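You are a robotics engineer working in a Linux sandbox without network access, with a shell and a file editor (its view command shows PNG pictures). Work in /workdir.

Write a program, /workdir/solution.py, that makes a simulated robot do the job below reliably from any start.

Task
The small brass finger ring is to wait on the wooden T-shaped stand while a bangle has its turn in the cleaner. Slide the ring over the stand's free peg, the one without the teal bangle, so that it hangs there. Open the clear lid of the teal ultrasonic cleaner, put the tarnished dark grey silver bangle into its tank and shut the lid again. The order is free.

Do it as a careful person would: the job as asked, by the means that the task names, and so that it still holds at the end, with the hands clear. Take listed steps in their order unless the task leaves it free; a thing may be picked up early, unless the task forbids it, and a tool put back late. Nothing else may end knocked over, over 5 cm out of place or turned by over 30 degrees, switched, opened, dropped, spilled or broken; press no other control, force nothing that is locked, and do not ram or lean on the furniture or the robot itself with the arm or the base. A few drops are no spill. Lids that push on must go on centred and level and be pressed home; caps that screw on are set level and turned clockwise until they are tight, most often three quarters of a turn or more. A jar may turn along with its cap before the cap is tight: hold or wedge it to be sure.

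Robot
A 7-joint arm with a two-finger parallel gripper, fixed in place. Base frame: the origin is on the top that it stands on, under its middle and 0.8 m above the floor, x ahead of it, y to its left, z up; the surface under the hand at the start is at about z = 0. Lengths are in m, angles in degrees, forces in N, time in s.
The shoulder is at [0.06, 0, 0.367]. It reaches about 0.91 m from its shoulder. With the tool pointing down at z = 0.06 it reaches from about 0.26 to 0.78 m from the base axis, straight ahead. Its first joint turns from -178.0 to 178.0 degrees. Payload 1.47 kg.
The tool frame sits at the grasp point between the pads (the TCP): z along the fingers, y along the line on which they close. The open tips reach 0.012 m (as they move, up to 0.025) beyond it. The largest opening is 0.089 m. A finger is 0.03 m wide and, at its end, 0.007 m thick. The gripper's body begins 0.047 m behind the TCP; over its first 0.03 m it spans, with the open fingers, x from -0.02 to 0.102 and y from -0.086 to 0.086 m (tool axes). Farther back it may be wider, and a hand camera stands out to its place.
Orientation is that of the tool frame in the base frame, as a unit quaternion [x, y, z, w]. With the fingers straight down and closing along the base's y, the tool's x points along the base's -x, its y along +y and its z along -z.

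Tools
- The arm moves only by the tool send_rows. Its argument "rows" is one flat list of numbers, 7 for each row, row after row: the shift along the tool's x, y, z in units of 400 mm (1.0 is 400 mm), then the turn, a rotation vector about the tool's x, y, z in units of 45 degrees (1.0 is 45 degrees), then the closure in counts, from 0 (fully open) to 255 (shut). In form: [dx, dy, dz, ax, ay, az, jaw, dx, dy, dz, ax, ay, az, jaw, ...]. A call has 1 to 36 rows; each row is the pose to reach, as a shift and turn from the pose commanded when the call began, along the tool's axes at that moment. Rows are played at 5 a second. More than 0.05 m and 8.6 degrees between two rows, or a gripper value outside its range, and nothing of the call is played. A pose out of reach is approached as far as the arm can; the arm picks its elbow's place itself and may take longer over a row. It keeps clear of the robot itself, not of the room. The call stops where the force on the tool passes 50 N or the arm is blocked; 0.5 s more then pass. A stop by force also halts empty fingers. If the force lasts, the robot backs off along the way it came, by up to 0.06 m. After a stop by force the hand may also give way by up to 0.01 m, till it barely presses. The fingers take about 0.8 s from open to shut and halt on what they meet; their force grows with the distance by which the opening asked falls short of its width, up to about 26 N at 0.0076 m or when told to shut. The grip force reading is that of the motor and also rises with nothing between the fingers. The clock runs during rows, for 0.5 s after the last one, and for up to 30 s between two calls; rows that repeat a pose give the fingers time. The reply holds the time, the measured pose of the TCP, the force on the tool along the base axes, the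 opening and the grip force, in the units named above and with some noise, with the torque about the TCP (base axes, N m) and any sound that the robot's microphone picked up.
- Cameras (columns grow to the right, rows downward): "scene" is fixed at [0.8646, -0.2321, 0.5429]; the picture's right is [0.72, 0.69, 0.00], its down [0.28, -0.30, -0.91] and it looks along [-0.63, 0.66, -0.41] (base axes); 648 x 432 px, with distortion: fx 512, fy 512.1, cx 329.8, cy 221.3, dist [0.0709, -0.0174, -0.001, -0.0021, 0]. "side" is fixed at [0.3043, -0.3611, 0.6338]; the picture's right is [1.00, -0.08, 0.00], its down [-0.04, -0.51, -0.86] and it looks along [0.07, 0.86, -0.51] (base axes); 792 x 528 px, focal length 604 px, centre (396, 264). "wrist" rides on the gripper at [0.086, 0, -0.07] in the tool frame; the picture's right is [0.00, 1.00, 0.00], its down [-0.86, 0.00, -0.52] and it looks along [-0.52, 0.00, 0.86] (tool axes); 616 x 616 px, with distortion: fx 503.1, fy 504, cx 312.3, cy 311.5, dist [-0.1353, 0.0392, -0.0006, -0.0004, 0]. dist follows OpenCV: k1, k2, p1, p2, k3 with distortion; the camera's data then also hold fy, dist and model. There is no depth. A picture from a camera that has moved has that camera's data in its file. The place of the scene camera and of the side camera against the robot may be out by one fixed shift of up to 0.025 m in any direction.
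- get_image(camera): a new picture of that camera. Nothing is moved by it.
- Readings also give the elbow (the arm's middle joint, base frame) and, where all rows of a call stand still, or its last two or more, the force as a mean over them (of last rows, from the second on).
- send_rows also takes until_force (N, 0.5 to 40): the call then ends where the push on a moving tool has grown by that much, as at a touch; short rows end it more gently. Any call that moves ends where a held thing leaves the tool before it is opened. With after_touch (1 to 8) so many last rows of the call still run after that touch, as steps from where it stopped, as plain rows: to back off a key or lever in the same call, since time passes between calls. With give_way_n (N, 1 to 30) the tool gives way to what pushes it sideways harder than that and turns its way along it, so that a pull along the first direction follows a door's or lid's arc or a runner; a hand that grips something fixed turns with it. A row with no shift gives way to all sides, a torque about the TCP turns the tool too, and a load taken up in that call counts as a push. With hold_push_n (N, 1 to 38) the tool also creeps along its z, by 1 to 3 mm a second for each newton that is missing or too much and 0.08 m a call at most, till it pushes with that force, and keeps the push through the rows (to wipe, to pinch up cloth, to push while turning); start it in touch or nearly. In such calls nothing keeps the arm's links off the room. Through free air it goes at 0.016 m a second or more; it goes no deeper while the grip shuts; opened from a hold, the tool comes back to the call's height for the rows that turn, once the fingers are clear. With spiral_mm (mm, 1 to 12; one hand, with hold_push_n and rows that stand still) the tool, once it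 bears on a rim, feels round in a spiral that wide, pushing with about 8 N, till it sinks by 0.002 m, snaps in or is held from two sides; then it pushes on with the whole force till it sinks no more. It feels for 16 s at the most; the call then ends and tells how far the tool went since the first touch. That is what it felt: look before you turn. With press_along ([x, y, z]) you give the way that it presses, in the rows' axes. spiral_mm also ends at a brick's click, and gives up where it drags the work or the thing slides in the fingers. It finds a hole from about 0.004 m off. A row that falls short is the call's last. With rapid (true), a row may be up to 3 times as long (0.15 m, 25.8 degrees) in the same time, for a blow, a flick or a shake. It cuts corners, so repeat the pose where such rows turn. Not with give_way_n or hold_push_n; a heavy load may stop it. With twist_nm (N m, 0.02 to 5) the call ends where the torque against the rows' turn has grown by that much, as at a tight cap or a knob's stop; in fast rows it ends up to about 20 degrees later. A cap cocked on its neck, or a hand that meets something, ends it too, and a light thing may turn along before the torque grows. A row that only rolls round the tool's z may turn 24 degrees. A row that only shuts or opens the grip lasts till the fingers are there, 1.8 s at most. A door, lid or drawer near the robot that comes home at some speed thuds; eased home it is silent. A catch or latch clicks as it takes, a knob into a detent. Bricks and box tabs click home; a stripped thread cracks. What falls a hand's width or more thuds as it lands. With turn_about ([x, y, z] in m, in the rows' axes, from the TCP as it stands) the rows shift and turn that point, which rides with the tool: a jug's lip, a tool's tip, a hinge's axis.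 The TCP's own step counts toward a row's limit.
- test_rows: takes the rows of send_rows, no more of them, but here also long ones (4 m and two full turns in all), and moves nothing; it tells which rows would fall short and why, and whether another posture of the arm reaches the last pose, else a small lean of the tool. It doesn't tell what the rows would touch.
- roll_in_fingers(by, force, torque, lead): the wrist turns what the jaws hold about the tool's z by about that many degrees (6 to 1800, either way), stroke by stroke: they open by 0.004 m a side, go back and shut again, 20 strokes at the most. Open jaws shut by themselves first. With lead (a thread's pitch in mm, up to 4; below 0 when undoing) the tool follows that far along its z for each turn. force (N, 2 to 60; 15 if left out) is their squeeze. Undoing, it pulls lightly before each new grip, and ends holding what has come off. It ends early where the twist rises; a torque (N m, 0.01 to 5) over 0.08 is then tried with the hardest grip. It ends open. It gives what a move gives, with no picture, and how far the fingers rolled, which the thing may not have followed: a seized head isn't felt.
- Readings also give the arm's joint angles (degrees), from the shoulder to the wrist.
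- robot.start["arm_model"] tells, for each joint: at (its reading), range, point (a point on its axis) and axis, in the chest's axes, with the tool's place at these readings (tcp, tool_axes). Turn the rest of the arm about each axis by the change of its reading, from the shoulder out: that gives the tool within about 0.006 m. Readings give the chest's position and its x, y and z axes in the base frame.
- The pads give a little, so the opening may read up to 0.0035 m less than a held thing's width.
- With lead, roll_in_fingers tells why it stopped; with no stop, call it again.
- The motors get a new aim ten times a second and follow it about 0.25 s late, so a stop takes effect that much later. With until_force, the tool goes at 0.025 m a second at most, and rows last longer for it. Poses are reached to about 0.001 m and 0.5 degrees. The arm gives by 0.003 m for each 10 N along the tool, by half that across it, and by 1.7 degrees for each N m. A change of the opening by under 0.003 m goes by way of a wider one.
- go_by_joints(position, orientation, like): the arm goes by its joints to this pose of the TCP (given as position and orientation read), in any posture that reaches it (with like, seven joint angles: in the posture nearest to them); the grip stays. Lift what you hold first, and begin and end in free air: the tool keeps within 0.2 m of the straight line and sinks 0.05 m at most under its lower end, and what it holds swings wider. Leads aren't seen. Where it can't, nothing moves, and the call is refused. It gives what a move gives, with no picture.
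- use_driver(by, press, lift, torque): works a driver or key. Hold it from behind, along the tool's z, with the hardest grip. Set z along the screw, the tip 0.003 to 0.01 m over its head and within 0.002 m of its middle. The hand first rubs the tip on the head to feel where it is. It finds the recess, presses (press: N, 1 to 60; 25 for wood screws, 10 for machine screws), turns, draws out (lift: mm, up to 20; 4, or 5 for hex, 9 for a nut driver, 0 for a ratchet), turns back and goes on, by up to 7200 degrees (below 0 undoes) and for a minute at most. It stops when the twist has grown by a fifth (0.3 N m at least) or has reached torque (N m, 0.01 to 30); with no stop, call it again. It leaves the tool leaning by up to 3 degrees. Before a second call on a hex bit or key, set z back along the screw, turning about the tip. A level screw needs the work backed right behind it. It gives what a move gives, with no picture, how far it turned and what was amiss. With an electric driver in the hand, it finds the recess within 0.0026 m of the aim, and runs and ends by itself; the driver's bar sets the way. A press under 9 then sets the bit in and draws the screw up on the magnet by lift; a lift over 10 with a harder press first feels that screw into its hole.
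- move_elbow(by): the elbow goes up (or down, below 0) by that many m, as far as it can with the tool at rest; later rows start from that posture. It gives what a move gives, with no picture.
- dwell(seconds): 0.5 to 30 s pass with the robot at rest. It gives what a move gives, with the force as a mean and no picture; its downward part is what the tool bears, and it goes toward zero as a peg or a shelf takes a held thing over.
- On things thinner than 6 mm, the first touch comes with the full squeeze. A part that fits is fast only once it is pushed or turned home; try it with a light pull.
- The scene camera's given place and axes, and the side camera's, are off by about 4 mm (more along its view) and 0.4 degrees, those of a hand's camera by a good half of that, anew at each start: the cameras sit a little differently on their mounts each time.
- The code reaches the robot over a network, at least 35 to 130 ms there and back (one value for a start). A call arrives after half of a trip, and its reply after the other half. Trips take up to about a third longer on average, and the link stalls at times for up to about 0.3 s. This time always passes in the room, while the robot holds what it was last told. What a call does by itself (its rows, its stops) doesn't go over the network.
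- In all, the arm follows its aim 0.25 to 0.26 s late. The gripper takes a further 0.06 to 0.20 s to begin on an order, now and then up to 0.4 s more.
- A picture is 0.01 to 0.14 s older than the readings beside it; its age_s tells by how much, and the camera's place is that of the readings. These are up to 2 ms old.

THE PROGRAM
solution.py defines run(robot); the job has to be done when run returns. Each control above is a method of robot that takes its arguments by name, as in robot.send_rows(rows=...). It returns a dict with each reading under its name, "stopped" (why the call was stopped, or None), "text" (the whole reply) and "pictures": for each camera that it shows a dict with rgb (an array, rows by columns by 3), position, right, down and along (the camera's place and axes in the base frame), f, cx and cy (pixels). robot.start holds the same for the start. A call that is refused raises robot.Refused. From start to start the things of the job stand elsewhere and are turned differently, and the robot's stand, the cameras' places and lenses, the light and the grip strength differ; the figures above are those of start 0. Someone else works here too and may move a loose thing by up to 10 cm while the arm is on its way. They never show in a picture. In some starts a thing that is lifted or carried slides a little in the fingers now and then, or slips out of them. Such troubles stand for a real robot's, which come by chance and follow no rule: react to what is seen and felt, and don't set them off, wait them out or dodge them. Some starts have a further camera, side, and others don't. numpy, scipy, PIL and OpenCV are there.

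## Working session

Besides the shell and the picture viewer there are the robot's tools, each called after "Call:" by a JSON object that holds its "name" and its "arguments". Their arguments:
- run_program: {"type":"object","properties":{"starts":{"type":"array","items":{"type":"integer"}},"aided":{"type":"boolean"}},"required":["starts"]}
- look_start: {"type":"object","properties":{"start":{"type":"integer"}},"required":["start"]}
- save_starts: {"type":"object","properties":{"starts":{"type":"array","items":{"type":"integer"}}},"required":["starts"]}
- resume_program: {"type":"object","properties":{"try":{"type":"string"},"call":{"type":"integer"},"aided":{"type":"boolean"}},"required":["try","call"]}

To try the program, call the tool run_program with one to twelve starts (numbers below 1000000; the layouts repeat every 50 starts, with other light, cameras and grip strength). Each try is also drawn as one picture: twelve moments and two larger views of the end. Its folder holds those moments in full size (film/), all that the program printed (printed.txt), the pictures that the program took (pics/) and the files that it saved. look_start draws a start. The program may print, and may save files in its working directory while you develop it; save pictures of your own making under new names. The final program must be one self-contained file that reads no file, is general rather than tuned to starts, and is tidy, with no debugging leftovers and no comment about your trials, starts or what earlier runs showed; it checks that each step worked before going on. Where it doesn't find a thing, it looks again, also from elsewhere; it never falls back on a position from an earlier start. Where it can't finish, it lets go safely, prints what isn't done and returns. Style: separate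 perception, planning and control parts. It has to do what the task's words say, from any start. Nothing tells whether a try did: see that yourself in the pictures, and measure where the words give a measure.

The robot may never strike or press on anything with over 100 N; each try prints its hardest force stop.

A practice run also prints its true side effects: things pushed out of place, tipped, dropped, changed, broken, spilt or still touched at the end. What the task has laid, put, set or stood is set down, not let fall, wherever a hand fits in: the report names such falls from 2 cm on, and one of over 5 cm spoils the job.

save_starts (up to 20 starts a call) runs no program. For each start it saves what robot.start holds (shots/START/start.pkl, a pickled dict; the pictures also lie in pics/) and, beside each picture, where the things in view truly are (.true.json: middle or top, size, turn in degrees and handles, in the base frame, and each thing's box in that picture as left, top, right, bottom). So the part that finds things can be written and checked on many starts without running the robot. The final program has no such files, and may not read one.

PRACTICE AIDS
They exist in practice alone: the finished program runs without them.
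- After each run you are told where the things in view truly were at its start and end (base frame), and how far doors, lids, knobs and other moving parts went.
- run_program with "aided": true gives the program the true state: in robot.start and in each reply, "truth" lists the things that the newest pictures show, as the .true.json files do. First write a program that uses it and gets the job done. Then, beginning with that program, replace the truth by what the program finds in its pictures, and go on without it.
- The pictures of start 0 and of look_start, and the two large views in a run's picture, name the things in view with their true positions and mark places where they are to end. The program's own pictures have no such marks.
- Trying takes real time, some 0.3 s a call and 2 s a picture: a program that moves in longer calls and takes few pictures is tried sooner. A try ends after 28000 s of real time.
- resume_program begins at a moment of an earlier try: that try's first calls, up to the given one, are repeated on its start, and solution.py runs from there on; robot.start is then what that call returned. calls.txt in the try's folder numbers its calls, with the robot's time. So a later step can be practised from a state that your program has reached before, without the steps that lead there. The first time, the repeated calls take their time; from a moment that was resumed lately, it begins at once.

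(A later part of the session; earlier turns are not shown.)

View /workdir/v/a.jpg

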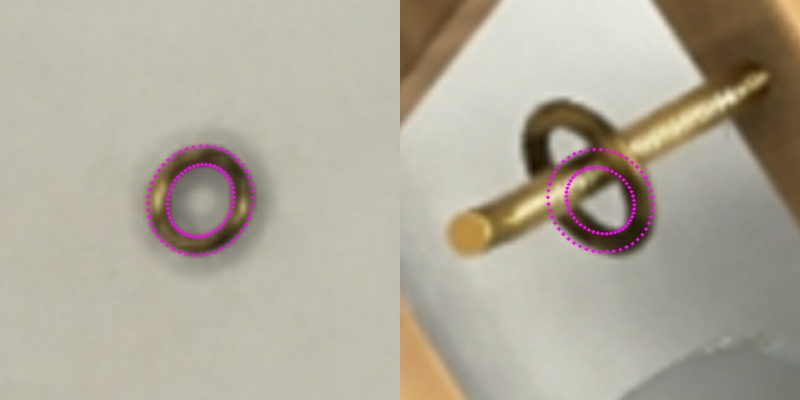

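Call:
{"name": "run_program", "arguments": {"starts": [35,36,37,38,39,40,41,42,43,44]}}

```text
start 35: the program ran to its end; ended at 316 s after 176 calls; force stops 0; side effects: none; picture: runs/049_start35/film.png
truly, at the start (base frame, m): grimy brass ring middle [0.363, 0.075, 0.002], turned 111.0 degrees; right peg of the stand top [0.497, 0.43, 0.215], turned 0.0 degrees; cleaner's lid middle [0.61, 0.358, 0.095], turned to -0.0 degrees (shut 0.0, open 100.0); grimy silver bangle middle [0.451, 0.327, 0.002], turned 132.0 degrees; cleaner's tank top [0.61, 0.36, 0.035], turned 0.0 degrees; enamelled bangle middle [0.393, 0.444, 0.191], turned 0.0 degrees; display stand middle [0.443, 0.44, 0.114], turned 0.0 degrees; amber resin bead middle [0.294, 0.436, 0.012], turned 0.0 degrees; whole cowrie shell middle [0.309, 0.403, 0.005], turned -89.0 degrees; ground-open cowrie shell middle [0.302, 0.383, 0.006], turned -30.0 degrees; ground-open cowrie shell middle [0.291, 0.404, 0.005], turned -96.0 degrees; small wooden bead middle [0.345, 0.392, 0.002], turned -152.0 degrees; ear wire middle [0.339, 0.407, 0.001], turned -129.0 degrees; pliers handle middle [0.266, 0.447, 0.01], turned to -0.0 degrees (shut 0.0, open 26.0); small glass bead middle [0.356, 0.353, 0.002], turned -83.0 degrees; spiral bead middle [0.261, 0.394, 0.006], turned -3.0 degrees
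truly, at the end (base frame, m): grimy brass ring middle [0.498, 0.426, 0.208], turned 170.0 degrees; right peg of the stand top [0.498, 0.43, 0.215], turned 0.0 degrees; cleaner's lid middle [0.61, 0.358, 0.095], turned to -0.0 degrees (shut 0.0, open 100.0); grimy silver bangle middle [0.609, 0.359, 0.038], turned 178.0 degrees; cleaner's tank top [0.61, 0.36, 0.035], turned 0.0 degrees; ultrasonic cleaner middle [0.61, 0.341, 0.046], turned 0.0 degrees; cleaner's start key middle [0.65, 0.28, 0.035], slid to -0.0 (shut 0.0, open 0.002); cleaner's time key middle [0.57, 0.28, 0.035], slid to -0.0 (shut 0.0, open 0.002); enamelled bangle middle [0.393, 0.444, 0.191], turned 0.0 degrees; display stand middle [0.443, 0.44, 0.114], turned 0.0 degrees; UV lamp middle [0.825, 0.38, 0.036], turned 0.0 degrees; UV lamp's start key middle [0.865, 0.35, 0.073], slid to -0.0 (shut 0.0, open 0.002); ultrasonic cleaner cord middle [0.612, 0.519, 0.011]; UV lamp's drawer middle [0.825, 0.355, 0.018], slid to 0.0 (shut 0.0, open 0.085); ultrasonic cleaner plug middle [0.62, 0.598, 0.08], turned 0.0 degrees; resin bezel pendant middle [0.76, 0.163, 0.002], turned 0.0 degrees
truly, parts that move: cleaner's lid turns from 0 (shut) to 100 (open) degrees: -0 at the start, -0 to 98.2 on the way, -0 at the end; pliers handle turns from 0 (shut) to 26 (open) degrees: -0 at the start, -0 to -0 on the way, -0 at the end; earring hook turns from -100 (shut) to 100 (open) degrees: -0 at the start, -0 to -0 on the way, -0 at the end; cleaner's time key slides from 0 (shut) to 2 (open) mm: -0 at the start, -0 to -0 on the way, -0 at the end; cleaner's start key slides from 0 (shut) to 2 (open) mm: -0 at the start, -0 to -0 on the way, -0 at the end; UV lamp's start key slides from 0 (shut) to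 2 (open) mm: -0 at the start, -0 to -0 on the way, -0 at the end; UV lamp's drawer slides from 0 (shut) to 85 (open) mm: 0 at the start, 0 to 0 on the way, 0 at the end; organiser lid turns from 0 (shut) to 178 (open) degrees: -0 at the start, -0 to -0 on the way, -0 at the end
hang_ring: stopped in row 6: the held thing left the tool; the commanded pose is now the measured one
check_hold: the ring slipped out of the fingers
load_bangle: stopped in row 11: the held thing left the tool; the commanded pose is now the measured one
check_hold: the bangle slipped out of the fingers
The job is done.

start 36: the program ran to its end; ended at 346 s after 199 calls; force stops 0; side effects: none; picture: runs/049_start36/film.png
truly, at the start (base frame, m): grimy brass ring middle [0.638, 0.115, 0.002], turned -23.0 degrees; right peg of the stand top [0.447, 0.43, 0.215], turned 0.0 degrees; cleaner's lid middle [0.56, 0.358, 0.095], turned to -0.0 degrees (shut 0.0, open 100.0); grimy silver bangle middle [0.523, 0.056, 0.002], turned 2.0 degrees; ear wire middle [0.411, 0.125, 0.001], turned 64.0 degrees; findings dish middle [0.34, 0.16, 0.014], turned 0.0 degrees
truly, at the end (base frame, m): grimy brass ring middle [0.448, 0.429, 0.208], turned 170.0 degrees; right peg of the stand top [0.448, 0.43, 0.215], turned 0.0 degrees; cleaner's lid middle [0.56, 0.358, 0.095], turned to -0.0 degrees (shut 0.0, open 100.0); grimy silver bangle middle [0.559, 0.361, 0.038], turned 17.0 degrees; cleaner's tank top [0.56, 0.36, 0.035], turned 0.0 degrees; ultrasonic cleaner middle [0.56, 0.341, 0.046], turned 0.0 degrees; cleaner's start key middle [0.6, 0.28, 0.035], slid to -0.0 (shut 0.0, open 0.002); cleaner's time key middle [0.52, 0.28, 0.035], slid to -0.0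 (shut 0.0, open 0.002); enamelled bangle middle [0.343, 0.444, 0.191], turned 0.0 degrees; display stand middle [0.393, 0.44, 0.114], turned 0.0 degrees; UV lamp middle [0.775, 0.38, 0.036], turned 0.0 degrees; ultrasonic cleaner cord middle [0.562, 0.519, 0.011]; UV lamp's start key middle [0.815, 0.35, 0.073], slid to -0.0 (shut 0.0, open 0.002); ultrasonic cleaner plug middle [0.57, 0.598, 0.08], turned 0.0 degrees; UV lamp's drawer middle [0.775, 0.355, 0.018], slid to 0.0 (shut 0.0, open 0.085); resin bezel pendant middle [0.71, 0.163, 0.002], turned 0.0 degrees
truly, parts that move: cleaner's lid turns from 0 (shut) to 100 (open) degrees: -0 at the start, -0 to 98.2 on the way, -0 at the end; cleaner's time key slides from 0 (shut) to 2 (open) mm: -0 at the start, -0 to -0 on the way, -0 at the end; cleaner's start key slides from 0 (shut) to 2 (open) mm: -0 at the start, -0 to -0 on the way, -0 at the end; earring hook turns from -100 (shut) to 100 (open) degrees: -0 at the start, -0 to -0 on the way, -0 at the end; UV lamp's start key slides from 0 (shut) to 2 (open) mm: -0 at the start, -0 to -0 on the way, -0 at the end; UV lamp's drawer slides from 0 (shut) to 85 (open) mm: 0 at the start, 0 to 0 on the way, 0 at the end; polisher's switch turns from -10 (shut) to 10 (open) degrees: -10 at the start, -10 to -10 on the way, -10 at the end
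move: stopped in row 8: the held thing left the tool; the commanded pose is now the measured one
hang_ring: the ring slipped out of the fingers
The job is done.

start 37: the program ran to its end; ended at 282 s after 153 calls; force stops 0; side effects: none; picture: runs/049_start37/film.png
truly, at the start (base frame, m): grimy brass ring middle [0.545, 0.204, 0.002], turned 15.0 degrees; right peg of the stand top [0.397, 0.43, 0.215], turned 0.0 degrees; cleaner's lid middle [0.51, 0.358, 0.095], turned to -0.0 degrees (shut 0.0, open 100.0); grimy silver bangle middle [0.422, 0.126, 0.002], turned -158.0 degrees; cleaner's tank top [0.51, 0.36, 0.035], turned 0.0 degrees; enamelled bangle middle [0.293, 0.444, 0.191], turned 0.0 degrees; display stand middle [0.343, 0.44, 0.114], turned 0.0 degrees; amber resin bead middle [0.194, 0.436, 0.012], turned 0.0 degrees; ear wire middle [0.262, 0.426, 0.001], turned -143.0 degrees; small wooden bead middle [0.245, 0.392, 0.002], turned -152.0 degrees; small glass bead middle [0.256, 0.353, 0.002], turned -83.0 degrees; ear wire middle [0.239, 0.407, 0.001], turned -129.0 degrees; whole cowrie shell middle [0.209, 0.403, 0.005], turned -89.0 degrees; ground-open cowrie shell middle [0.202, 0.383, 0.006], turned -30.0 degrees; small glass bead middle [0.266, 0.332, 0.002], turned -21.0 degrees; ground-open cowrie shell middle [0.191, 0.404, 0.005], turned -96.0 degrees
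truly, at the end (base frame, m): grimy brass ring middle [0.398, 0.425, 0.208], turned 0.0 degrees; right peg of the stand top [0.398, 0.43, 0.215], turned 0.0 degrees; cleaner's lid middle [0.51, 0.358, 0.095], turned to -0.0 degrees (shut 0.0, open 100.0); grimy silver bangle middle [0.51, 0.36, 0.038], turned 142.0 degrees; cleaner's tank top [0.51, 0.36, 0.035], turned 0.0 degrees; ultrasonic cleaner middle [0.51, 0.341, 0.046], turned 0.0 degrees; cleaner's start key middle [0.55, 0.28, 0.035], slid to -0.0 (shut 0.0, open 0.002); cleaner's time key middle [0.47, 0.28, 0.035], slid to -0.0 (shut 0.0, open 0.002); enamelled bangle middle [0.293, 0.444, 0.191], turned 0.0 degrees; display stand middle [0.343, 0.44, 0.114], turned 0.0 degrees; UV lamp middle [0.725, 0.38, 0.036], turned 0.0 degrees; ultrasonic cleaner cord middle [0.512, 0.519, 0.011]; UV lamp's start key middle [0.765, 0.35, 0.073], slid to -0.0 (shut 0.0, open 0.002); ultrasonic cleaner plug middle [0.52, 0.598, 0.08], turned 0.0 degrees; UV lamp's drawer middle [0.725, 0.355, 0.018], slid to 0.0 (shut 0.0, open 0.085); resin bezel pendant middle [0.66, 0.163, 0.002], turned 0.0 degrees
truly, parts that move: cleaner's lid turns from 0 (shut) to 100 (open) degrees: -0 at the start, -0 to 97.9 on the way, -0 at the end; cleaner's time key slides from 0 (shut) to 2 (open) mm: -0 at the start, -0 to -0 on the way, -0 at the end; cleaner's start key slides from 0 (shut) to 2 (open) mm: -0 at the start, -0 to -0 on the way, -0 at the end; earring hook turns from -100 (shut) to 100 (open) degrees: -0 at the start, -0 to -0 on the way, -0 at the end; UV lamp's start key slides from 0 (shut) to 2 (open) mm: -0 at the start, -0 to -0 on the way, -0 at the end; UV lamp's drawer slides from 0 (shut) to 85 (open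) mm: 0 at the start, 0 to 0 on the way, 0 at the end
The job is done.

start 38: the program ran to its end; ended at 268 s after 151 calls; force stops 0; side effects: none; picture: runs/049_start38/film.png
truly, at the start (base frame, m): grimy brass ring middle [0.572, 0.081, 0.002], turned 27.0 degrees; right peg of the stand top [0.497, 0.43, 0.215], turned 0.0 degrees; cleaner's lid middle [0.61, 0.358, 0.095], turned to -0.0 degrees (shut 0.0, open 100.0); grimy silver bangle middle [0.543, -0.041, 0.002], turned 16.0 degrees; cleaner's tank top [0.61, 0.36, 0.035], turned 0.0 degrees; enamelled bangle middle [0.393, 0.444, 0.191], turned 0.0 degrees
truly, at the end (base frame, m): grimy brass ring middle [0.497, 0.428, 0.208], turned 1.0 degrees; right peg of the stand top [0.498, 0.43, 0.215], turned 0.0 degrees; cleaner's lid middle [0.61, 0.358, 0.095], turned to -0.0 degrees (shut 0.0, open 100.0); grimy silver bangle middle [0.609, 0.36, 0.038], turned 47.0 degrees; cleaner's tank top [0.61, 0.36, 0.035], turned 0.0 degrees; ultrasonic cleaner middle [0.61, 0.341, 0.046], turned 0.0 degrees; cleaner's start key middle [0.65, 0.28, 0.035], slid to -0.0 (shut 0.0, open 0.002); cleaner's time key middle [0.57, 0.28, 0.035], slid to -0.0 (shut 0.0, open 0.002); enamelled bangle middle [0.393, 0.444, 0.191], turned 0.0 degrees; display stand middle [0.443, 0.44, 0.114], turned 0.0 degrees; UV lamp middle [0.825, 0.38, 0.036], turned 0.0 degrees; ultrasonic cleaner cord middle [0.612, 0.519, 0.011]; UV lamp's start key middle [0.865, 0.35, 0.073], slid to -0.0 (shut 0.0, open 0.002); ultrasonic cleaner plug middle [0.62, 0.598, 0.08], turned 0.0 degrees; UV lamp's drawer middle [0.825, 0.355, 0.018], slid to 0.0 (shut 0.0, open 0.085); resin bezel pendant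 middle [0.76, 0.163, 0.002], turned 0.0 degrees
truly, parts that move: cleaner's lid turns from 0 (shut) to 100 (open) degrees: -0 at the start, -0 to 97.4 on the way, -0 at the end; cleaner's time key slides from 0 (shut) to 2 (open) mm: -0 at the start, -0 to -0 on the way, -0 at the end; earring hook turns from -100 (shut) to 100 (open) degrees: -0 at the start, -0 to -0 on the way, -0 at the end; cleaner's start key slides from 0 (shut) to 2 (open) mm: -0 at the start, -0 to -0 on the way, -0 at the end; UV lamp's start key slides from 0 (shut) to 2 (open) mm: -0 at the start, -0 to -0 on the way, -0 at the end; UV lamp's drawer slides from 0 (shut) to 85 (open) mm: 0 at the start, 0 to 0 on the way, 0 at the end
The job is done.

start 39: the program ran to its end; ended at 369 s after 200 calls; force stops 0; side effects: none; picture: runs/049_start39/film.png
truly, at the start (base frame, m): grimy brass ring middle [0.634, 0.067, 0.002], turned 156.0 degrees; right peg of the stand top [0.447, 0.43, 0.215], turned 0.0 degrees; cleaner's lid middle [0.56, 0.358, 0.095], turned to -0.0 degrees (shut 0.0, open 100.0); grimy silver bangle middle [0.37, 0.028, 0.002], turned 32.0 degrees; cleaner's tank top [0.56, 0.36, 0.035], turned 0.0 degrees; ear wire middle [0.411, 0.125, 0.001], turned 64.0 degrees
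truly, at the end (base frame, m): grimy brass ring middle [0.448, 0.429, 0.208], turned 175.0 degrees; right peg of the stand top [0.448, 0.43, 0.215], turned 0.0 degrees; cleaner's lid middle [0.56, 0.358, 0.095], turned to -0.0 degrees (shut 0.0, open 100.0); grimy silver bangle middle [0.56, 0.359, 0.038], turned 47.0 degrees; cleaner's tank top [0.56, 0.36, 0.035], turned 0.0 degrees; ultrasonic cleaner middle [0.56, 0.341, 0.046], turned 0.0 degrees; cleaner's start key middle [0.6, 0.28, 0.035], slid to -0.0 (shut 0.0, open 0.002); cleaner's time key middle [0.52, 0.28, 0.035], slid to -0.0 (shut 0.0, open 0.002); enamelled bangle middle [0.343, 0.444, 0.191], turned 0.0 degrees; display stand middle [0.393, 0.44, 0.114], turned 0.0 degrees; UV lamp middle [0.775, 0.38, 0.036], turned 0.0 degrees; ultrasonic cleaner cord middle [0.562, 0.519, 0.011]; UV lamp's start key middle [0.815, 0.35, 0.073], slid to -0.0 (shut 0.0, open 0.002); UV lamp's drawer middle [0.775, 0.355, 0.018], slid to 0.0 (shut 0.0, open 0.085); ultrasonic cleaner plug middle [0.57, 0.598, 0.08], turned 0.0 degrees; resin bezel pendant middle [0.71, 0.163, 0.002], turned 0.0 degrees
truly, parts that move: cleaner's lid turns from 0 (shut) to 100 (open) degrees: -0 at the start, -0 to 97.8 on the way, -0 at the end; cleaner's time key slides from 0 (shut) to 2 (open) mm: -0 at the start, -0 to -0 on the way, -0 at the end; cleaner's start key slides from 0 (shut) to 2 (open) mm: -0 at the start, -0 to -0 on the way, -0 at the end; threaded glass bead turns from -152 (shut) to 168 (open) degrees: -0 at the start, -0 to -0 on the way, -0 at the end; earring hook turns from -100 (shut) to 100 (open) degrees: -0 at the start, -0 to -0 on the way, -0 at the end; UV lamp's start key slides from 0 (shut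) to 2 (open) mm: -0 at the start, -0 to -0 on the way, -0 at the end; UV lamp's drawer slides from 0 (shut) to 85 (open) mm: 0 at the start, 0 to 0 on the way, 0 at the end
hang_ring: stopped in row 16: the held thing left the tool; the commanded pose is now the measured one
check_hold: the ring slipped out of the fingers
The job is done.

start 40: the program ran to its end; ended at 270 s after 151 calls; force stops 0; side effects: none; picture: runs/049_start40/film.png
truly, at the start (base frame, m): grimy brass ring middle [0.331, 0.283, 0.002], turned 134.0 degrees; right peg of the stand top [0.447, 0.43, 0.215], turned 0.0 degrees; cleaner's lid middle [0.56, 0.358, 0.095], turned to -0.0 degrees (shut 0.0, open 100.0); grimy silver bangle middle [0.372, 0.029, 0.002], turned 122.0 degrees; cleaner's tank top [0.56, 0.36, 0.035], turned 0.0 degrees; enamelled bangle middle [0.343, 0.444, 0.191], turned 0.0 degrees; display stand middle [0.393, 0.44, 0.114], turned 0.0 degrees; cleaner's time key middle [0.52, 0.28, 0.035], slid to -0.0 (shut 0.0, open 0.002); small glass bead middle [0.306, 0.353, 0.002], turned -83.0 degrees; small glass bead middle [0.316, 0.332, 0.002], turned -21.0 degrees; small wooden bead middle [0.295, 0.392, 0.002], turned -152.0 degrees; ear wire middle [0.312, 0.426, 0.001], turned -143.0 degrees; ear wire middle [0.289, 0.407, 0.001], turned -129.0 degrees; ultrasonic cleaner middle [0.56, 0.341, 0.046], turned 0.0 degrees; whole cowrie shell middle [0.259, 0.403, 0.005], turned -89.0 degrees; amber resin bead middle [0.244, 0.436, 0.012], turned 0.0 degrees
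truly, at the end (base frame, m): grimy brass ring middle [0.448, 0.431, 0.208], turned -179.0 degrees; right peg of the stand top [0.448, 0.43, 0.215], turned 0.0 degrees; cleaner's lid middle [0.56, 0.358, 0.095], turned to -0.0 degrees (shut 0.0, open 100.0); grimy silver bangle middle [0.559, 0.359, 0.038], turned 137.0 degrees; cleaner's tank top [0.56, 0.36, 0.035], turned 0.0 degrees; ultrasonic cleaner middle [0.56, 0.341, 0.046], turned 0.0 degrees; cleaner's start key middle [0.6, 0.28, 0.035], slid to -0.0 (shut 0.0, open 0.002); cleaner's time key middle [0.52, 0.28, 0.035], slid to -0.0 (shut 0.0, open 0.002); enamelled bangle middle [0.343, 0.444, 0.191], turned 0.0 degrees; display stand middle [0.393, 0.44, 0.114], turned 0.0 degrees; UV lamp middle [0.775, 0.38, 0.036], turned 0.0 degrees; ultrasonic cleaner cord middle [0.562, 0.519, 0.011]; UV lamp's start key middle [0.815, 0.35, 0.073], slid to -0.0 (shut 0.0, open 0.002); UV lamp's drawer middle [0.775, 0.355, 0.018], slid to 0.0 (shut 0.0, open 0.085); ultrasonic cleaner plug middle [0.57, 0.598, 0.08], turned 0.0 degrees; resin bezel pendant middle [0.71, 0.163, 0.002], turned 0.0 degrees
truly, parts that move: cleaner's lid turns from 0 (shut) to 100 (open) degrees: -0 at the start, -0 to 97.8 on the way, -0 at the end; cleaner's time key slides from 0 (shut) to 2 (open) mm: -0 at the start, -0 to -0 on the way, -0 at the end; earring hook turns from -100 (shut) to 100 (open) degrees: -0 at the start, -0 to -0 on the way, -0 at the end; cleaner's start key slides from 0 (shut) to 2 (open) mm: -0 at the start, -0 to -0 on the way, -0 at the end; UV lamp's start key slides from 0 (shut) to 2 (open) mm: -0 at the start, -0 to -0 on the way, -0 at the end; UV lamp's drawer slides from 0 (shut) to 85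 (open) mm: 0 at the start, 0 to 0 on the way, 0 at the end
The job is done.

start 41: the program ran to its end; ended at 269 s after 150 calls; force stops 0; side effects: none; picture: runs/049_start41/film.png
truly, at the start (base frame, m): grimy brass ring middle [0.456, 0.088, 0.002], turned -104.0 degrees; right peg of the stand top [0.447, 0.43, 0.215], turned 0.0 degrees; cleaner's lid middle [0.56, 0.358, 0.095], turned to -0.0 degrees (shut 0.0, open 100.0); grimy silver bangle middle [0.551, 0.104, 0.002], turned -135.0 degrees; cleaner's tank top [0.56, 0.36, 0.035], turned 0.0 degrees
truly, at the end (base frame, m): grimy brass ring middle [0.447, 0.427, 0.208], turned 180.0 degrees; right peg of the stand top [0.448, 0.43, 0.215], turned 0.0 degrees; cleaner's lid middle [0.56, 0.358, 0.095], turned to -0.0 degrees (shut 0.0, open 100.0); grimy silver bangle middle [0.561, 0.361, 0.038], turned -150.0 degrees; cleaner's tank top [0.56, 0.36, 0.035], turned 0.0 degrees; ultrasonic cleaner middle [0.56, 0.341, 0.046], turned 0.0 degrees; cleaner's start key middle [0.6, 0.28, 0.035], slid to -0.0 (shut 0.0, open 0.002); cleaner's time key middle [0.52, 0.28, 0.035], slid to -0.0 (shut 0.0, open 0.002); enamelled bangle middle [0.343, 0.444, 0.191], turned 0.0 degrees; display stand middle [0.393, 0.44, 0.114], turned 0.0 degrees; UV lamp middle [0.775, 0.38, 0.036], turned 0.0 degrees; ultrasonic cleaner cord middle [0.562, 0.519, 0.011]; UV lamp's start key middle [0.815, 0.35, 0.073], slid to -0.0 (shut 0.0, open 0.002); ultrasonic cleaner plug middle [0.57, 0.598, 0.08], turned 0.0 degrees; UV lamp's drawer middle [0.775, 0.355, 0.018], slid to 0.0 (shut 0.0, open 0.085); resin bezel pendant middle [0.71, 0.163, 0.002], turned 0.0 degrees
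truly, parts that move: cleaner's lid turns from 0 (shut) to 100 (open) degrees: -0 at the start, -0 to 97.8 on the way, -0 at the end; cleaner's time key slides from 0 (shut) to 2 (open) mm: -0 at the start, -0 to -0 on the way, -0 at the end; cleaner's start key slides from 0 (shut) to 2 (open) mm: -0 at the start, -0 to -0 on the way, -0 at the end; earring hook turns from -100 (shut) to 100 (open) degrees: -0 at the start, -0 to -0 on the way, -0 at the end; UV lamp's start key slides from 0 (shut) to 2 (open) mm: -0 at the start, -0 to -0 on the way, -0 at the end; UV lamp's drawer slides from 0 (shut) to 85 (open) mm: 0 at the start, 0 to 0 on the way, 0 at the end
The job is done.

start 42: the program ran to its end; ended at 288 s after 153 calls; force stops 0; side effects: none; picture: runs/049_start42/film.png
truly, at the start (base frame, m): grimy brass ring middle [0.577, 0.197, 0.002], turned 167.0 degrees; right peg of the stand top [0.497, 0.43, 0.215], turned 0.0 degrees; cleaner's lid middle [0.61, 0.358, 0.095], turned to -0.0 degrees (shut 0.0, open 100.0); grimy silver bangle middle [0.562, 0.068, 0.002], turned -150.0 degrees; cleaner's tank top [0.61, 0.36, 0.035], turned 0.0 degrees
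truly, at the end (base frame, m): grimy brass ring middle [0.497, 0.427, 0.208], turned 180.0 degrees; right peg of the stand top [0.498, 0.43, 0.215], turned 0.0 degrees; cleaner's lid middle [0.61, 0.358, 0.095], turned to -0.0 degrees (shut 0.0, open 100.0); grimy silver bangle middle [0.61, 0.36, 0.038], turned -135.0 degrees; cleaner's tank top [0.61, 0.36, 0.035], turned 0.0 degrees; ultrasonic cleaner middle [0.61, 0.341, 0.046], turned 0.0 degrees; cleaner's start key middle [0.65, 0.28, 0.035], slid to -0.0 (shut 0.0, open 0.002); cleaner's time key middle [0.57, 0.28, 0.035], slid to -0.0 (shut 0.0, open 0.002); enamelled bangle middle [0.393, 0.444, 0.191], turned 0.0 degrees; display stand middle [0.443, 0.44, 0.114], turned 0.0 degrees; UV lamp middle [0.825, 0.38, 0.036], turned 0.0 degrees; ultrasonic cleaner cord middle [0.612, 0.519, 0.011]; UV lamp's start key middle [0.865, 0.35, 0.073], slid to -0.0 (shut 0.0, open 0.002); UV lamp's drawer middle [0.825, 0.355, 0.018], slid to 0.0 (shut 0.0, open 0.085); ultrasonic cleaner plug middle [0.62, 0.598, 0.08], turned 0.0 degrees; resin bezel pendant middle [0.76, 0.163, 0.002], turned 0.0 degrees
truly, parts that move: cleaner's lid turns from 0 (shut) to 100 (open) degrees: -0 at the start, -0 to 98.2 on the way, -0 at the end; cleaner's time key slides from 0 (shut) to 2 (open) mm: -0 at the start, -0 to -0 on the way, -0 at the end; earring hook turns from -100 (shut) to 100 (open) degrees: -0 at the start, -0 to -0 on the way, -0 at the end; cleaner's start key slides from 0 (shut) to 2 (open) mm: -0 at the start, -0 to -0 on the way, -0 at the end; UV lamp's start key slides from 0 (shut) to 2 (open) mm: -0 at the start, -0 to -0 on the way, -0 at the end; UV lamp's drawer slides from 0 (shut) to 85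 (open) mm: 0 at the start, 0 to 0 on the way, 0 at the end
The job is done.

start 43: the program ran to its end; ended at 275 s after 153 calls; force stops 0; side effects: none; picture: runs/049_start43/film.png
truly, at the start (base frame, m): grimy brass ring middle [0.362, 0.318, 0.002], turned 49.0 degrees; right peg of the stand top [0.447, 0.43, 0.215], turned 0.0 degrees; cleaner's lid middle [0.56, 0.358, 0.095], turned to -0.0 degrees (shut 0.0, open 100.0); grimy silver bangle middle [0.579, 0.005, 0.002], turned 73.0 degrees; cleaner's tank top [0.56, 0.36, 0.035], turned 0.0 degrees; enamelled bangle middle [0.343, 0.444, 0.191], turned 0.0 degrees; spiral bead earring middle [0.199, 0.392, 0.006], turned 0.0 degrees; engraved barrel bead middle [0.164, 0.356, 0.006], turned -65.0 degrees; spiral bead middle [0.211, 0.394, 0.006], turned -3.0 degrees; brooch needle middle [0.17, 0.383, 0.002], turned to -0.0 degrees (shut 0.0, open 120.0); threaded crystal bead middle [0.196, 0.359, 0.003], turned to 0.0 degrees (shut -149.0, open 171.0); threaded crystal bead middle [0.2, 0.354, 0.003], turned to -0.0 degrees (shut -177.0, open 143.0); threaded glass bead middle [0.217, 0.339, 0.005], turned to -0.0 degrees (shut -152.0, open 168.0); threaded crystal bead middle [0.206, 0.352, 0.003], turned to -0.0 degrees (shut -205.0, open 115.0); brooch needle middle [0.18, 0.408, 0.002], turned to -0.0 degrees (shut 0.0, open 120.0); amber resin bead middle [0.244, 0.436, 0.012], turned 0.0 degrees
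truly, at the end (base frame, m): grimy brass ring middle [0.448, 0.426, 0.208], turned 1.0 degrees; right peg of the stand top [0.448, 0.43, 0.215], turned 0.0 degrees; cleaner's lid middle [0.56, 0.358, 0.095], turned to -0.0 degrees (shut 0.0, open 100.0); grimy silver bangle middle [0.561, 0.36, 0.038], turned 88.0 degrees; cleaner's tank top [0.56, 0.36, 0.035], turned 0.0 degrees; ultrasonic cleaner middle [0.56, 0.341, 0.046], turned 0.0 degrees; cleaner's time key middle [0.52, 0.28, 0.035], slid to -0.0 (shut 0.0, open 0.002); cleaner's start key middle [0.6, 0.28, 0.035], slid to -0.0 (shut 0.0, open 0.002); enamelled bangle middle [0.343, 0.444, 0.191], turned 0.0 degrees; display stand middle [0.393, 0.44, 0.114], turned 0.0 degrees; UV lamp middle [0.775, 0.38, 0.036], turned 0.0 degrees; ultrasonic cleaner cord middle [0.562, 0.519, 0.011]; UV lamp's start key middle [0.815, 0.35, 0.073], slid to -0.0 (shut 0.0, open 0.002); UV lamp's drawer middle [0.775, 0.355, 0.018], slid to 0.0 (shut 0.0, open 0.085); ultrasonic cleaner plug middle [0.57, 0.598, 0.08], turned 0.0 degrees; resin bezel pendant middle [0.71, 0.163, 0.002], turned 0.0 degrees
truly, parts that move: cleaner's lid turns from 0 (shut) to 100 (open) degrees: -0 at the start, -0 to 98.9 on the way, -0 at the end; brooch needle turns from 0 (shut) to 120 (open) degrees: -0 at the start, -0 to -0 on the way, -0 at the end; threaded crystal bead turns from -149 (shut) to 171 (open) degrees: 0 at the start, 0 to 0 on the way, 0 at the end; threaded crystal bead turns from -177 (shut) to 143 (open) degrees: -0 at the start, -0 to -0 on the way, -0 at the end; threaded glass bead turns from -152 (shut) to 168 (open) degrees: -0 at the start, -0 to -0 on the way, -0 at the end; threaded crystal bead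 turns from -205 (shut) to 115 (open) degrees: -0 at the start, -0 to -0 on the way, -0 at the end; brooch needle turns from 0 (shut) to 120 (open) degrees: -0 at the start, -0 to -0 on the way, -0 at the end; earring hook turns from -100 (shut) to 100 (open) degrees: -0 at the start, -0 to -0 on the way, -0 at the end
The job is done.

start 44: the program ran to its end; ended at 291 s after 158 calls; force stops 0; side effects: none; picture: runs/049_start44/film.png
truly, at the start (base frame, m): grimy brass ring middle [0.548, 0.078, 0.002], turned 88.0 degrees; right peg of the stand top [0.447, 0.43, 0.215], turned 0.0 degrees; cleaner's lid middle [0.56, 0.358, 0.095], turned to -0.0 degrees (shut 0.0, open 100.0); grimy silver bangle middle [0.653, 0.065, 0.002], turned 113.0 degrees; cleaner's tank top [0.56, 0.36, 0.035], turned 0.0 degrees; enamelled bangle middle [0.343, 0.444, 0.191], turned 0.0 degrees; engraved barrel bead middle [0.164, 0.356, 0.006], turned -65.0 degrees; engraved barrel bead middle [0.136, 0.339, 0.005], turned 99.0 degrees
truly, at the end (base frame, m): grimy brass ring middle [0.448, 0.427, 0.208], turned 180.0 degrees; right peg of the stand top [0.448, 0.43, 0.215], turned 0.0 degrees; cleaner's lid middle [0.56, 0.358, 0.095], turned to -0.0 degrees (shut 0.0, open 100.0); grimy silver bangle middle [0.56, 0.36, 0.038], turned 127.0 degrees; cleaner's tank top [0.56, 0.36, 0.035], turned 0.0 degrees; ultrasonic cleaner middle [0.56, 0.341, 0.046], turned 0.0 degrees; cleaner's time key middle [0.52, 0.28, 0.035], slid to -0.0 (shut 0.0, open 0.002); cleaner's start key middle [0.6, 0.28, 0.035], slid to -0.0 (shut 0.0, open 0.002); enamelled bangle middle [0.343, 0.444, 0.191], turned 0.0 degrees; display stand middle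 [0.393, 0.44, 0.114], turned 0.0 degrees; UV lamp middle [0.775, 0.38, 0.036], turned 0.0 degrees; ultrasonic cleaner cord middle [0.562, 0.519, 0.011]; UV lamp's start key middle [0.815, 0.35, 0.073], slid to -0.0 (shut 0.0, open 0.002); UV lamp's drawer middle [0.775, 0.355, 0.018], slid to 0.0 (shut 0.0, open 0.085); ultrasonic cleaner plug middle [0.57, 0.598, 0.08], turned 0.0 degrees; resin bezel pendant middle [0.71, 0.163, 0.002], turned 0.0 degrees
truly, parts that move: cleaner's lid turns from 0 (shut) to 100 (open) degrees: -0 at the start, -0 to 97.8 on the way, -0 at the end; threaded glass bead turns from -152 (shut) to 168 (open) degrees: -0 at the start, -0 to -0 on the way, -0 at the end; earring hook turns from -100 (shut) to 100 (open) degrees: -0 at the start, -0 to -0 on the way, -0 at the end; cleaner's time key slides from 0 (shut) to 2 (open) mm: -0 at the start, -0 to -0 on the way, -0 at the end; cleaner's start key slides from 0 (shut) to 2 (open) mm: -0 at the start, -0 to -0 on the way, -0 at the end; UV lamp's start key slides from 0 (shut) to 2 (open) mm: -0 at the start, -0 to -0 on the way, -0 at the end; UV lamp's drawer slides from 0 (shut) to 85 (open) mm: 0 at the start, 0 to 0 on the way, 0 at the end; polisher's switch turns from -10 (shut) to 10 (open) degrees: -10 at the start, -10 to -10 on the way, -10 at the end
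The job is done.
```

Call:
{"name": "run_program", "arguments": {"starts": [45,46,47,48,49]}}

```text
start 45: the program ran to its end; ended at 335 s after 188 calls; force stops 0; side effects: none; picture: runs/050_start45/film.png
truly, at the start (base frame, m): grimy brass ring middle [0.35, 0.236, 0.002], turned 61.0 degrees; right peg of the stand top [0.447, 0.43, 0.215], turned 0.0 degrees; cleaner's lid middle [0.56, 0.358, 0.095], turned to -0.0 degrees (shut 0.0, open 100.0); grimy silver bangle middle [0.556, 0.004, 0.002], turned 79.0 degrees; ear wire middle [0.411, 0.125, 0.001], turned 64.0 degrees; findings dish middle [0.34, 0.16, 0.014], turned 0.0 degrees
truly, at the end (base frame, m): grimy brass ring middle [0.447, 0.427, 0.208], turned 0.0 degrees; right peg of the stand top [0.448, 0.43, 0.215], turned 0.0 degrees; cleaner's lid middle [0.56, 0.358, 0.095], turned to -0.0 degrees (shut 0.0, open 100.0); grimy silver bangle middle [0.562, 0.363, 0.038], turned 54.0 degrees; cleaner's tank top [0.56, 0.36, 0.035], turned 0.0 degrees; ultrasonic cleaner middle [0.56, 0.341, 0.046], turned 0.0 degrees; cleaner's time key middle [0.52, 0.28, 0.035], slid to -0.0 (shut 0.0, open 0.002); cleaner's start key middle [0.6, 0.28, 0.035], slid to -0.0 (shut 0.0, open 0.002); enamelled bangle middle [0.343, 0.444, 0.191], turned 0.0 degrees; display stand middle [0.393, 0.44, 0.114], turned 0.0 degrees; UV lamp middle [0.775, 0.38, 0.036], turned 0.0 degrees; ultrasonic cleaner cord middle [0.562, 0.519, 0.011]; UV lamp's start key middle [0.815, 0.35, 0.073], slid to -0.0 (shut 0.0, open 0.002); ultrasonic cleaner plug middle [0.57, 0.598, 0.08], turned 0.0 degrees; UV lamp's drawer middle [0.775, 0.355, 0.018], slid to 0.0 (shut 0.0, open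 0.085); resin bezel pendant middle [0.71, 0.163, 0.002], turned 0.0 degrees
truly, parts that move: cleaner's lid turns from 0 (shut) to 100 (open) degrees: -0 at the start, -0 to 97.7 on the way, -0 at the end; cleaner's time key slides from 0 (shut) to 2 (open) mm: -0 at the start, -0 to -0 on the way, -0 at the end; cleaner's start key slides from 0 (shut) to 2 (open) mm: -0 at the start, -0 to -0 on the way, -0 at the end; earring hook turns from -100 (shut) to 100 (open) degrees: -0 at the start, -0 to -0 on the way, -0 at the end; UV lamp's start key slides from 0 (shut) to 2 (open) mm: -0 at the start, -0 to -0 on the way, -0 at the end; UV lamp's drawer slides from 0 (shut) to 85 (open) mm: 0 at the start, 0 to 0 on the way, 0 at the end
load_bangle: stopped in row 8: the held thing left the tool; the commanded pose is now the measured one
check_hold: the bangle slipped out of the fingers
The job is done.

start 46: the program ran to its end; ended at 333 s after 185 calls; force stops 0; side effects: none; picture: runs/050_start46/film.png
truly, at the start (base frame, m): grimy brass ring middle [0.549, 0.023, 0.002], turned -20.0 degrees; right peg of the stand top [0.447, 0.43, 0.215], turned 0.0 degrees; cleaner's lid middle [0.56, 0.358, 0.095], turned to -0.0 degrees (shut 0.0, open 100.0); grimy silver bangle middle [0.645, 0.049, 0.002], turned 123.0 degrees; cleaner's tank top [0.56, 0.36, 0.035], turned 0.0 degrees; findings dish middle [0.34, 0.16, 0.014], turned 0.0 degrees; enamelled bangle middle [0.343, 0.444, 0.191], turned 0.0 degrees; ear wire middle [0.411, 0.125, 0.001], turned 64.0 degrees; small glass bead middle [0.286, 0.166, 0.002], turned 168.0 degrees; small wooden bead middle [0.269, 0.152, 0.002], turned -113.0 degrees; small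 wooden bead middle [0.267, 0.167, 0.002], turned 80.0 degrees; small wooden bead middle [0.306, 0.227, 0.002], turned 155.0 degrees; ear wire middle [0.285, 0.227, 0.001], turned -140.0 degrees; cleaner's time key middle [0.52, 0.28, 0.035], slid to -0.0 (shut 0.0, open 0.002); silver thread spool middle [0.209, 0.187, 0.012], turned -178.0 degrees; small wooden bead middle [0.289, 0.253, 0.002], turned 104.0 degrees
truly, at the end (base frame, m): grimy brass ring middle [0.448, 0.427, 0.208], turned -7.0 degrees; right peg of the stand top [0.448, 0.43, 0.215], turned 0.0 degrees; cleaner's lid middle [0.56, 0.358, 0.095], turned to -0.0 degrees (shut 0.0, open 100.0); grimy silver bangle middle [0.557, 0.364, 0.038], turned 118.0 degrees; cleaner's tank top [0.56, 0.36, 0.035], turned 0.0 degrees; ultrasonic cleaner middle [0.56, 0.341, 0.046], turned 0.0 degrees; cleaner's time key middle [0.52, 0.28, 0.035], slid to -0.0 (shut 0.0, open 0.002); cleaner's start key middle [0.6, 0.28, 0.035], slid to -0.0 (shut 0.0, open 0.002); enamelled bangle middle [0.343, 0.444, 0.191], turned 0.0 degrees; display stand middle [0.393, 0.44, 0.114], turned 0.0 degrees; UV lamp middle [0.775, 0.38, 0.036], turned 0.0 degrees; ultrasonic cleaner cord middle [0.562, 0.519, 0.011]; ultrasonic cleaner plug middle [0.57, 0.598, 0.08], turned 0.0 degrees; UV lamp's start key middle [0.815, 0.35, 0.073], slid to -0.0 (shut 0.0, open 0.002); UV lamp's drawer middle [0.775, 0.355, 0.018], slid to 0.0 (shut 0.0, open 0.085); resin bezel pendant middle [0.71, 0.163, 0.002], turned 0.0 degrees
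truly, parts that move: cleaner's lid turns from 0 (shut) to 100 (open) degrees: -0 at the start, -0 to 97.3 on the way, -0 at the end; cleaner's time key slides from 0 (shut) to 2 (open) mm: -0 at the start, -0 to -0 on the way, -0 at the end; cleaner's start key slides from 0 (shut) to 2 (open) mm: -0 at the start, -0 to -0 on the way, -0 at the end; earring hook turns from -100 (shut) to 100 (open) degrees: -0 at the start, -0 to -0 on the way, -0 at the end; UV lamp's start key slides from 0 (shut) to 2 (open) mm: -0 at the start, -0 to -0 on the way, -0 at the end; UV lamp's drawer slides from 0 (shut) to 85 (open) mm: 0 at the start, 0 to 0 on the way, 0 at the end; polisher's switch turns from -10 (shut) to 10 (open) degrees: -10 at the start, -10 to -10 on the way, -10 at the end
load_bangle: stopped in row 8: the held thing left the tool; the commanded pose is now the measured one
check_hold: the bangle slipped out of the fingers
load_bangle: stopped in row 10: the held thing left the tool; the commanded pose is now the measured one
check_hold: the bangle slipped out of the fingers
The job is done.

start 47: the program ran to its end; ended at 327 s after 183 calls; force stops 0; side effects: none; picture: runs/050_start47/film.png
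truly, at the start (base frame, m): grimy brass ring middle [0.487, 0.078, 0.002], turned -104.0 degrees; right peg of the stand top [0.447, 0.43, 0.215], turned 0.0 degrees; cleaner's lid middle [0.56, 0.358, 0.095], turned to -0.0 degrees (shut 0.0, open 100.0); grimy silver bangle middle [0.735, 0.243, 0.002], turned -120.0 degrees; cleaner's tank top [0.56, 0.36, 0.035], turned 0.0 degrees; enamelled bangle middle [0.343, 0.444, 0.191], turned 0.0 degrees; abalone shell middle [0.154, 0.457, 0.008], turned 0.0 degrees; spiral bead earring middle [0.199, 0.392, 0.006], turned 0.0 degrees; engraved barrel bead middle [0.164, 0.356, 0.006], turned -65.0 degrees; pliers handle middle [0.216, 0.447, 0.01], turned to -0.0 degrees (shut 0.0, open 26.0); spiral bead middle [0.211, 0.394, 0.006], turned -3.0 degrees; wire hoop middle [0.122, 0.412, 0.004], turned 62.0 degrees; brooch needle middle [0.17, 0.383, 0.002], turned to -0.0 degrees (shut 0.0, open 120.0); round-nose pliers middle [0.183, 0.465, 0.008], turned 0.0 degrees; wire hoop middle [0.123, 0.413, 0.003], turned 80.0 degrees; amber resin bead middle [0.244, 0.436, 0.012], turned 0.0 degrees
truly, at the end (base frame, m): grimy brass ring middle [0.448, 0.428, 0.208], turned 176.0 degrees; right peg of the stand top [0.448, 0.43, 0.215], turned 0.0 degrees; cleaner's lid middle [0.56, 0.358, 0.095], turned to -0.0 degrees (shut 0.0, open 100.0); grimy silver bangle middle [0.562, 0.36, 0.038], turned -156.0 degrees; cleaner's tank top [0.56, 0.36, 0.035], turned 0.0 degrees; ultrasonic cleaner middle [0.56, 0.341, 0.046], turned 0.0 degrees; cleaner's time key middle [0.52, 0.28, 0.035], slid to -0.0 (shut 0.0, open 0.002); cleaner's start key middle [0.6, 0.28, 0.035], slid to -0.0 (shut 0.0, open 0.002);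 enamelled bangle middle [0.343, 0.444, 0.191], turned 0.0 degrees; display stand middle [0.393, 0.44, 0.114], turned 0.0 degrees; UV lamp middle [0.775, 0.38, 0.036], turned 0.0 degrees; ultrasonic cleaner cord middle [0.562, 0.519, 0.011]; UV lamp's start key middle [0.815, 0.35, 0.073], slid to -0.0 (shut 0.0, open 0.002); ultrasonic cleaner plug middle [0.57, 0.598, 0.08], turned 0.0 degrees; UV lamp's drawer middle [0.775, 0.355, 0.018], slid to 0.0 (shut 0.0, open 0.085); resin bezel pendant middle [0.71, 0.163, 0.002], turned 0.0 degrees
truly, parts that move: cleaner's lid turns from 0 (shut) to 100 (open) degrees: -0 at the start, -0 to 97.7 on the way, -0 at the end; pliers handle turns from 0 (shut) to 26 (open) degrees: -0 at the start, -0 to -0 on the way, -0 at the end; brooch needle turns from 0 (shut) to 120 (open) degrees: -0 at the start, -0 to -0 on the way, -0 at the end; threaded glass bead turns from -152 (shut) to 168 (open) degrees: -0 at the start, -0 to -0 on the way, -0 at the end; cleaner's time key slides from 0 (shut) to 2 (open) mm: -0 at the start, -0 to -0 on the way, -0 at the end; earring hook turns from -100 (shut) to 100 (open) degrees: -0 at the start, -0 to -0 on the way, -0 at the end; cleaner's start key slides from 0 (shut) to 2 (open) mm: -0 at the start, -0 to -0 on the way, -0 at the end; UV lamp's start key slides from 0 (shut) to 2 (open) mm: -0 at the start, -0 to -0 on the way, -0 at the end
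load_bangle: stopped in row 5: the held thing left the tool; the commanded pose is now the measured one
check_hold: the bangle slipped out of the fingers
The job is done.

start 48: the program ran to its end; ended at 279 s after 155 calls; force stops 0; side effects: none; picture: runs/050_start48/film.png
truly, at the start (base frame, m): grimy brass ring middle [0.43, 0.014, 0.002], turned 80.0 degrees; right peg of the stand top [0.397, 0.43, 0.215], turned 0.0 degrees; cleaner's lid middle [0.51, 0.358, 0.095], turned to -0.0 degrees (shut 0.0, open 100.0); grimy silver bangle middle [0.505, 0.143, 0.002], turned -20.0 degrees; cleaner's tank top [0.51, 0.36, 0.035], turned 0.0 degrees; enamelled bangle middle [0.293, 0.444, 0.191], turned 0.0 degrees; cleaner's time key middle [0.47, 0.28, 0.035], slid to -0.0 (shut 0.0, open 0.002); cleaner's start key middle [0.55, 0.28, 0.035], slid to -0.0 (shut 0.0, open 0.002); ultrasonic cleaner middle [0.51, 0.341, 0.046], turned 0.0 degrees
truly, at the end (base frame, m): grimy brass ring middle [0.397, 0.431, 0.208], turned -179.0 degrees; right peg of the stand top [0.398, 0.43, 0.215], turned 0.0 degrees; cleaner's lid middle [0.51, 0.358, 0.095], turned to -0.0 degrees (shut 0.0, open 100.0); grimy silver bangle middle [0.511, 0.357, 0.038], turned 11.0 degrees; cleaner's tank top [0.51, 0.36, 0.035], turned 0.0 degrees; ultrasonic cleaner middle [0.51, 0.341, 0.046], turned 0.0 degrees; cleaner's time key middle [0.47, 0.28, 0.035], slid to -0.0 (shut 0.0, open 0.002); cleaner's start key middle [0.55, 0.28, 0.035], slid to -0.0 (shut 0.0, open 0.002); enamelled bangle middle [0.293, 0.444, 0.191], turned 0.0 degrees; display stand middle [0.343, 0.44, 0.114], turned 0.0 degrees; UV lamp middle [0.725, 0.38,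 0.036], turned 0.0 degrees; ultrasonic cleaner cord middle [0.512, 0.519, 0.011]; UV lamp's start key middle [0.765, 0.35, 0.073], slid to -0.0 (shut 0.0, open 0.002); ultrasonic cleaner plug middle [0.52, 0.598, 0.08], turned 0.0 degrees; UV lamp's drawer middle [0.725, 0.355, 0.018], slid to 0.0 (shut 0.0, open 0.085); resin bezel pendant middle [0.66, 0.163, 0.002], turned 0.0 degrees
truly, parts that move: cleaner's lid turns from 0 (shut) to 100 (open) degrees: -0 at the start, -0 to 97.8 on the way, -0 at the end; cleaner's time key slides from 0 (shut) to 2 (open) mm: -0 at the start, -0 to -0 on the way, -0 at the end; cleaner's start key slides from 0 (shut) to 2 (open) mm: -0 at the start, -0 to -0 on the way, -0 at the end; UV lamp's start key slides from 0 (shut) to 2 (open) mm: -0 at the start, -0 to -0 on the way, -0 at the end; UV lamp's drawer slides from 0 (shut) to 85 (open) mm: 0 at the start, 0 to 0 on the way, 0 at the end; earring hook turns from -100 (shut) to 100 (open) degrees: -0 at the start, -0 to -0 on the way, -0 at the end
The job is done.

start 49: the program ran to its end; ended at 319 s after 179 calls; force stops 0; side effects: none; picture: runs/050_start49/film.png
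truly, at the start (base frame, m): grimy brass ring middle [0.363, 0.245, 0.002], turned -55.0 degrees; right peg of the stand top [0.397, 0.43, 0.215], turned 0.0 degrees; cleaner's lid middle [0.51, 0.358, 0.095], turned to -0.0 degrees (shut 0.0, open 100.0); grimy silver bangle middle [0.411, 0.165, 0.002], turned -89.0 degrees; cleaner's tank top [0.51, 0.36, 0.035], turned 0.0 degrees; enamelled bangle middle [0.293, 0.444, 0.191], turned 0.0 degrees; abalone shell middle [0.104, 0.457, 0.008], turned 0.0 degrees; round-nose pliers middle [0.133, 0.465, 0.008], turned 0.0 degrees; abalone shell middle [0.098, 0.453, 0.004], turned 0.0 degrees; pliers handle middle [0.166, 0.447, 0.01], turned to -0.0 degrees (shut 0.0, open 26.0); wire hoop middle [0.072, 0.412, 0.004], turned 62.0 degrees; wire hoop middle [0.073, 0.413, 0.003], turned 80.0 degrees; large wire hoop middle [0.056, 0.446, 0.003], turned 95.0 degrees; large wire hoop middle [0.056, 0.441, 0.003], turned 85.0 degrees; necklace chain middle [0.098, 0.439, 0.001]; wire hoop middle [0.072, 0.411, 0.002], turned 65.0 degrees
truly, at the end (base frame, m): grimy brass ring middle [0.397, 0.427, 0.208], turned 1.0 degrees; right peg of the stand top [0.398, 0.43, 0.215], turned 0.0 degrees; cleaner's lid middle [0.51, 0.358, 0.095], turned to -0.0 degrees (shut 0.0, open 100.0); grimy silver bangle middle [0.508, 0.361, 0.038], turned 169.0 degrees; cleaner's tank top [0.51, 0.36, 0.035], turned 0.0 degrees; ultrasonic cleaner middle [0.51, 0.341, 0.046], turned 0.0 degrees; cleaner's time key middle [0.47, 0.28, 0.035], slid to -0.0 (shut 0.0, open 0.002); cleaner's start key middle [0.55, 0.28, 0.035], slid to -0.0 (shut 0.0, open 0.002); enamelled bangle middle [0.293, 0.444, 0.191], turned 0.0 degrees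; display stand middle [0.343, 0.44, 0.114], turned 0.0 degrees; UV lamp middle [0.725, 0.38, 0.036], turned 0.0 degrees; ultrasonic cleaner cord middle [0.512, 0.519, 0.011]; UV lamp's start key middle [0.765, 0.35, 0.073], slid to -0.0 (shut 0.0, open 0.002); UV lamp's drawer middle [0.725, 0.355, 0.018], slid to 0.0 (shut 0.0, open 0.085); ultrasonic cleaner plug middle [0.52, 0.598, 0.08], turned 0.0 degrees; resin bezel pendant middle [0.66, 0.163, 0.002], turned 0.0 degrees
truly, parts that move: cleaner's lid turns from 0 (shut) to 100 (open) degrees: -0 at the start, -0 to 98.3 on the way, -0 at the end; pliers handle turns from 0 (shut) to 26 (open) degrees: -0 at the start, -0 to -0 on the way, -0 at the end; cleaner's time key slides from 0 (shut) to 2 (open) mm: -0 at the start, -0 to -0 on the way, -0 at the end; cleaner's start key slides from 0 (shut) to 2 (open) mm: -0 at the start, -0 to -0 on the way, -0 at the end; earring hook turns from -100 (shut) to 100 (open) degrees: -0 at the start, -0 to -0 on the way, -0 at the end; UV lamp's start key slides from 0 (shut) to 2 (open) mm: -0 at the start, -0 to -0 on the way, -0 at the end; UV lamp's drawer slides from 0 (shut) to 85 (open) mm: 0 at the start, 0 to 0 on the way, 0 at the end; threaded wooden bead turns from -3 (shut) to 317 (open) degrees: 0 at the start, 0 to 0 on the way, 0 at the end
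load_bangle: stopped in row 15: the held thing left the tool; the commanded pose is now the measured one
check_hold: the bangle slipped out of the fingers
The job is done.
```

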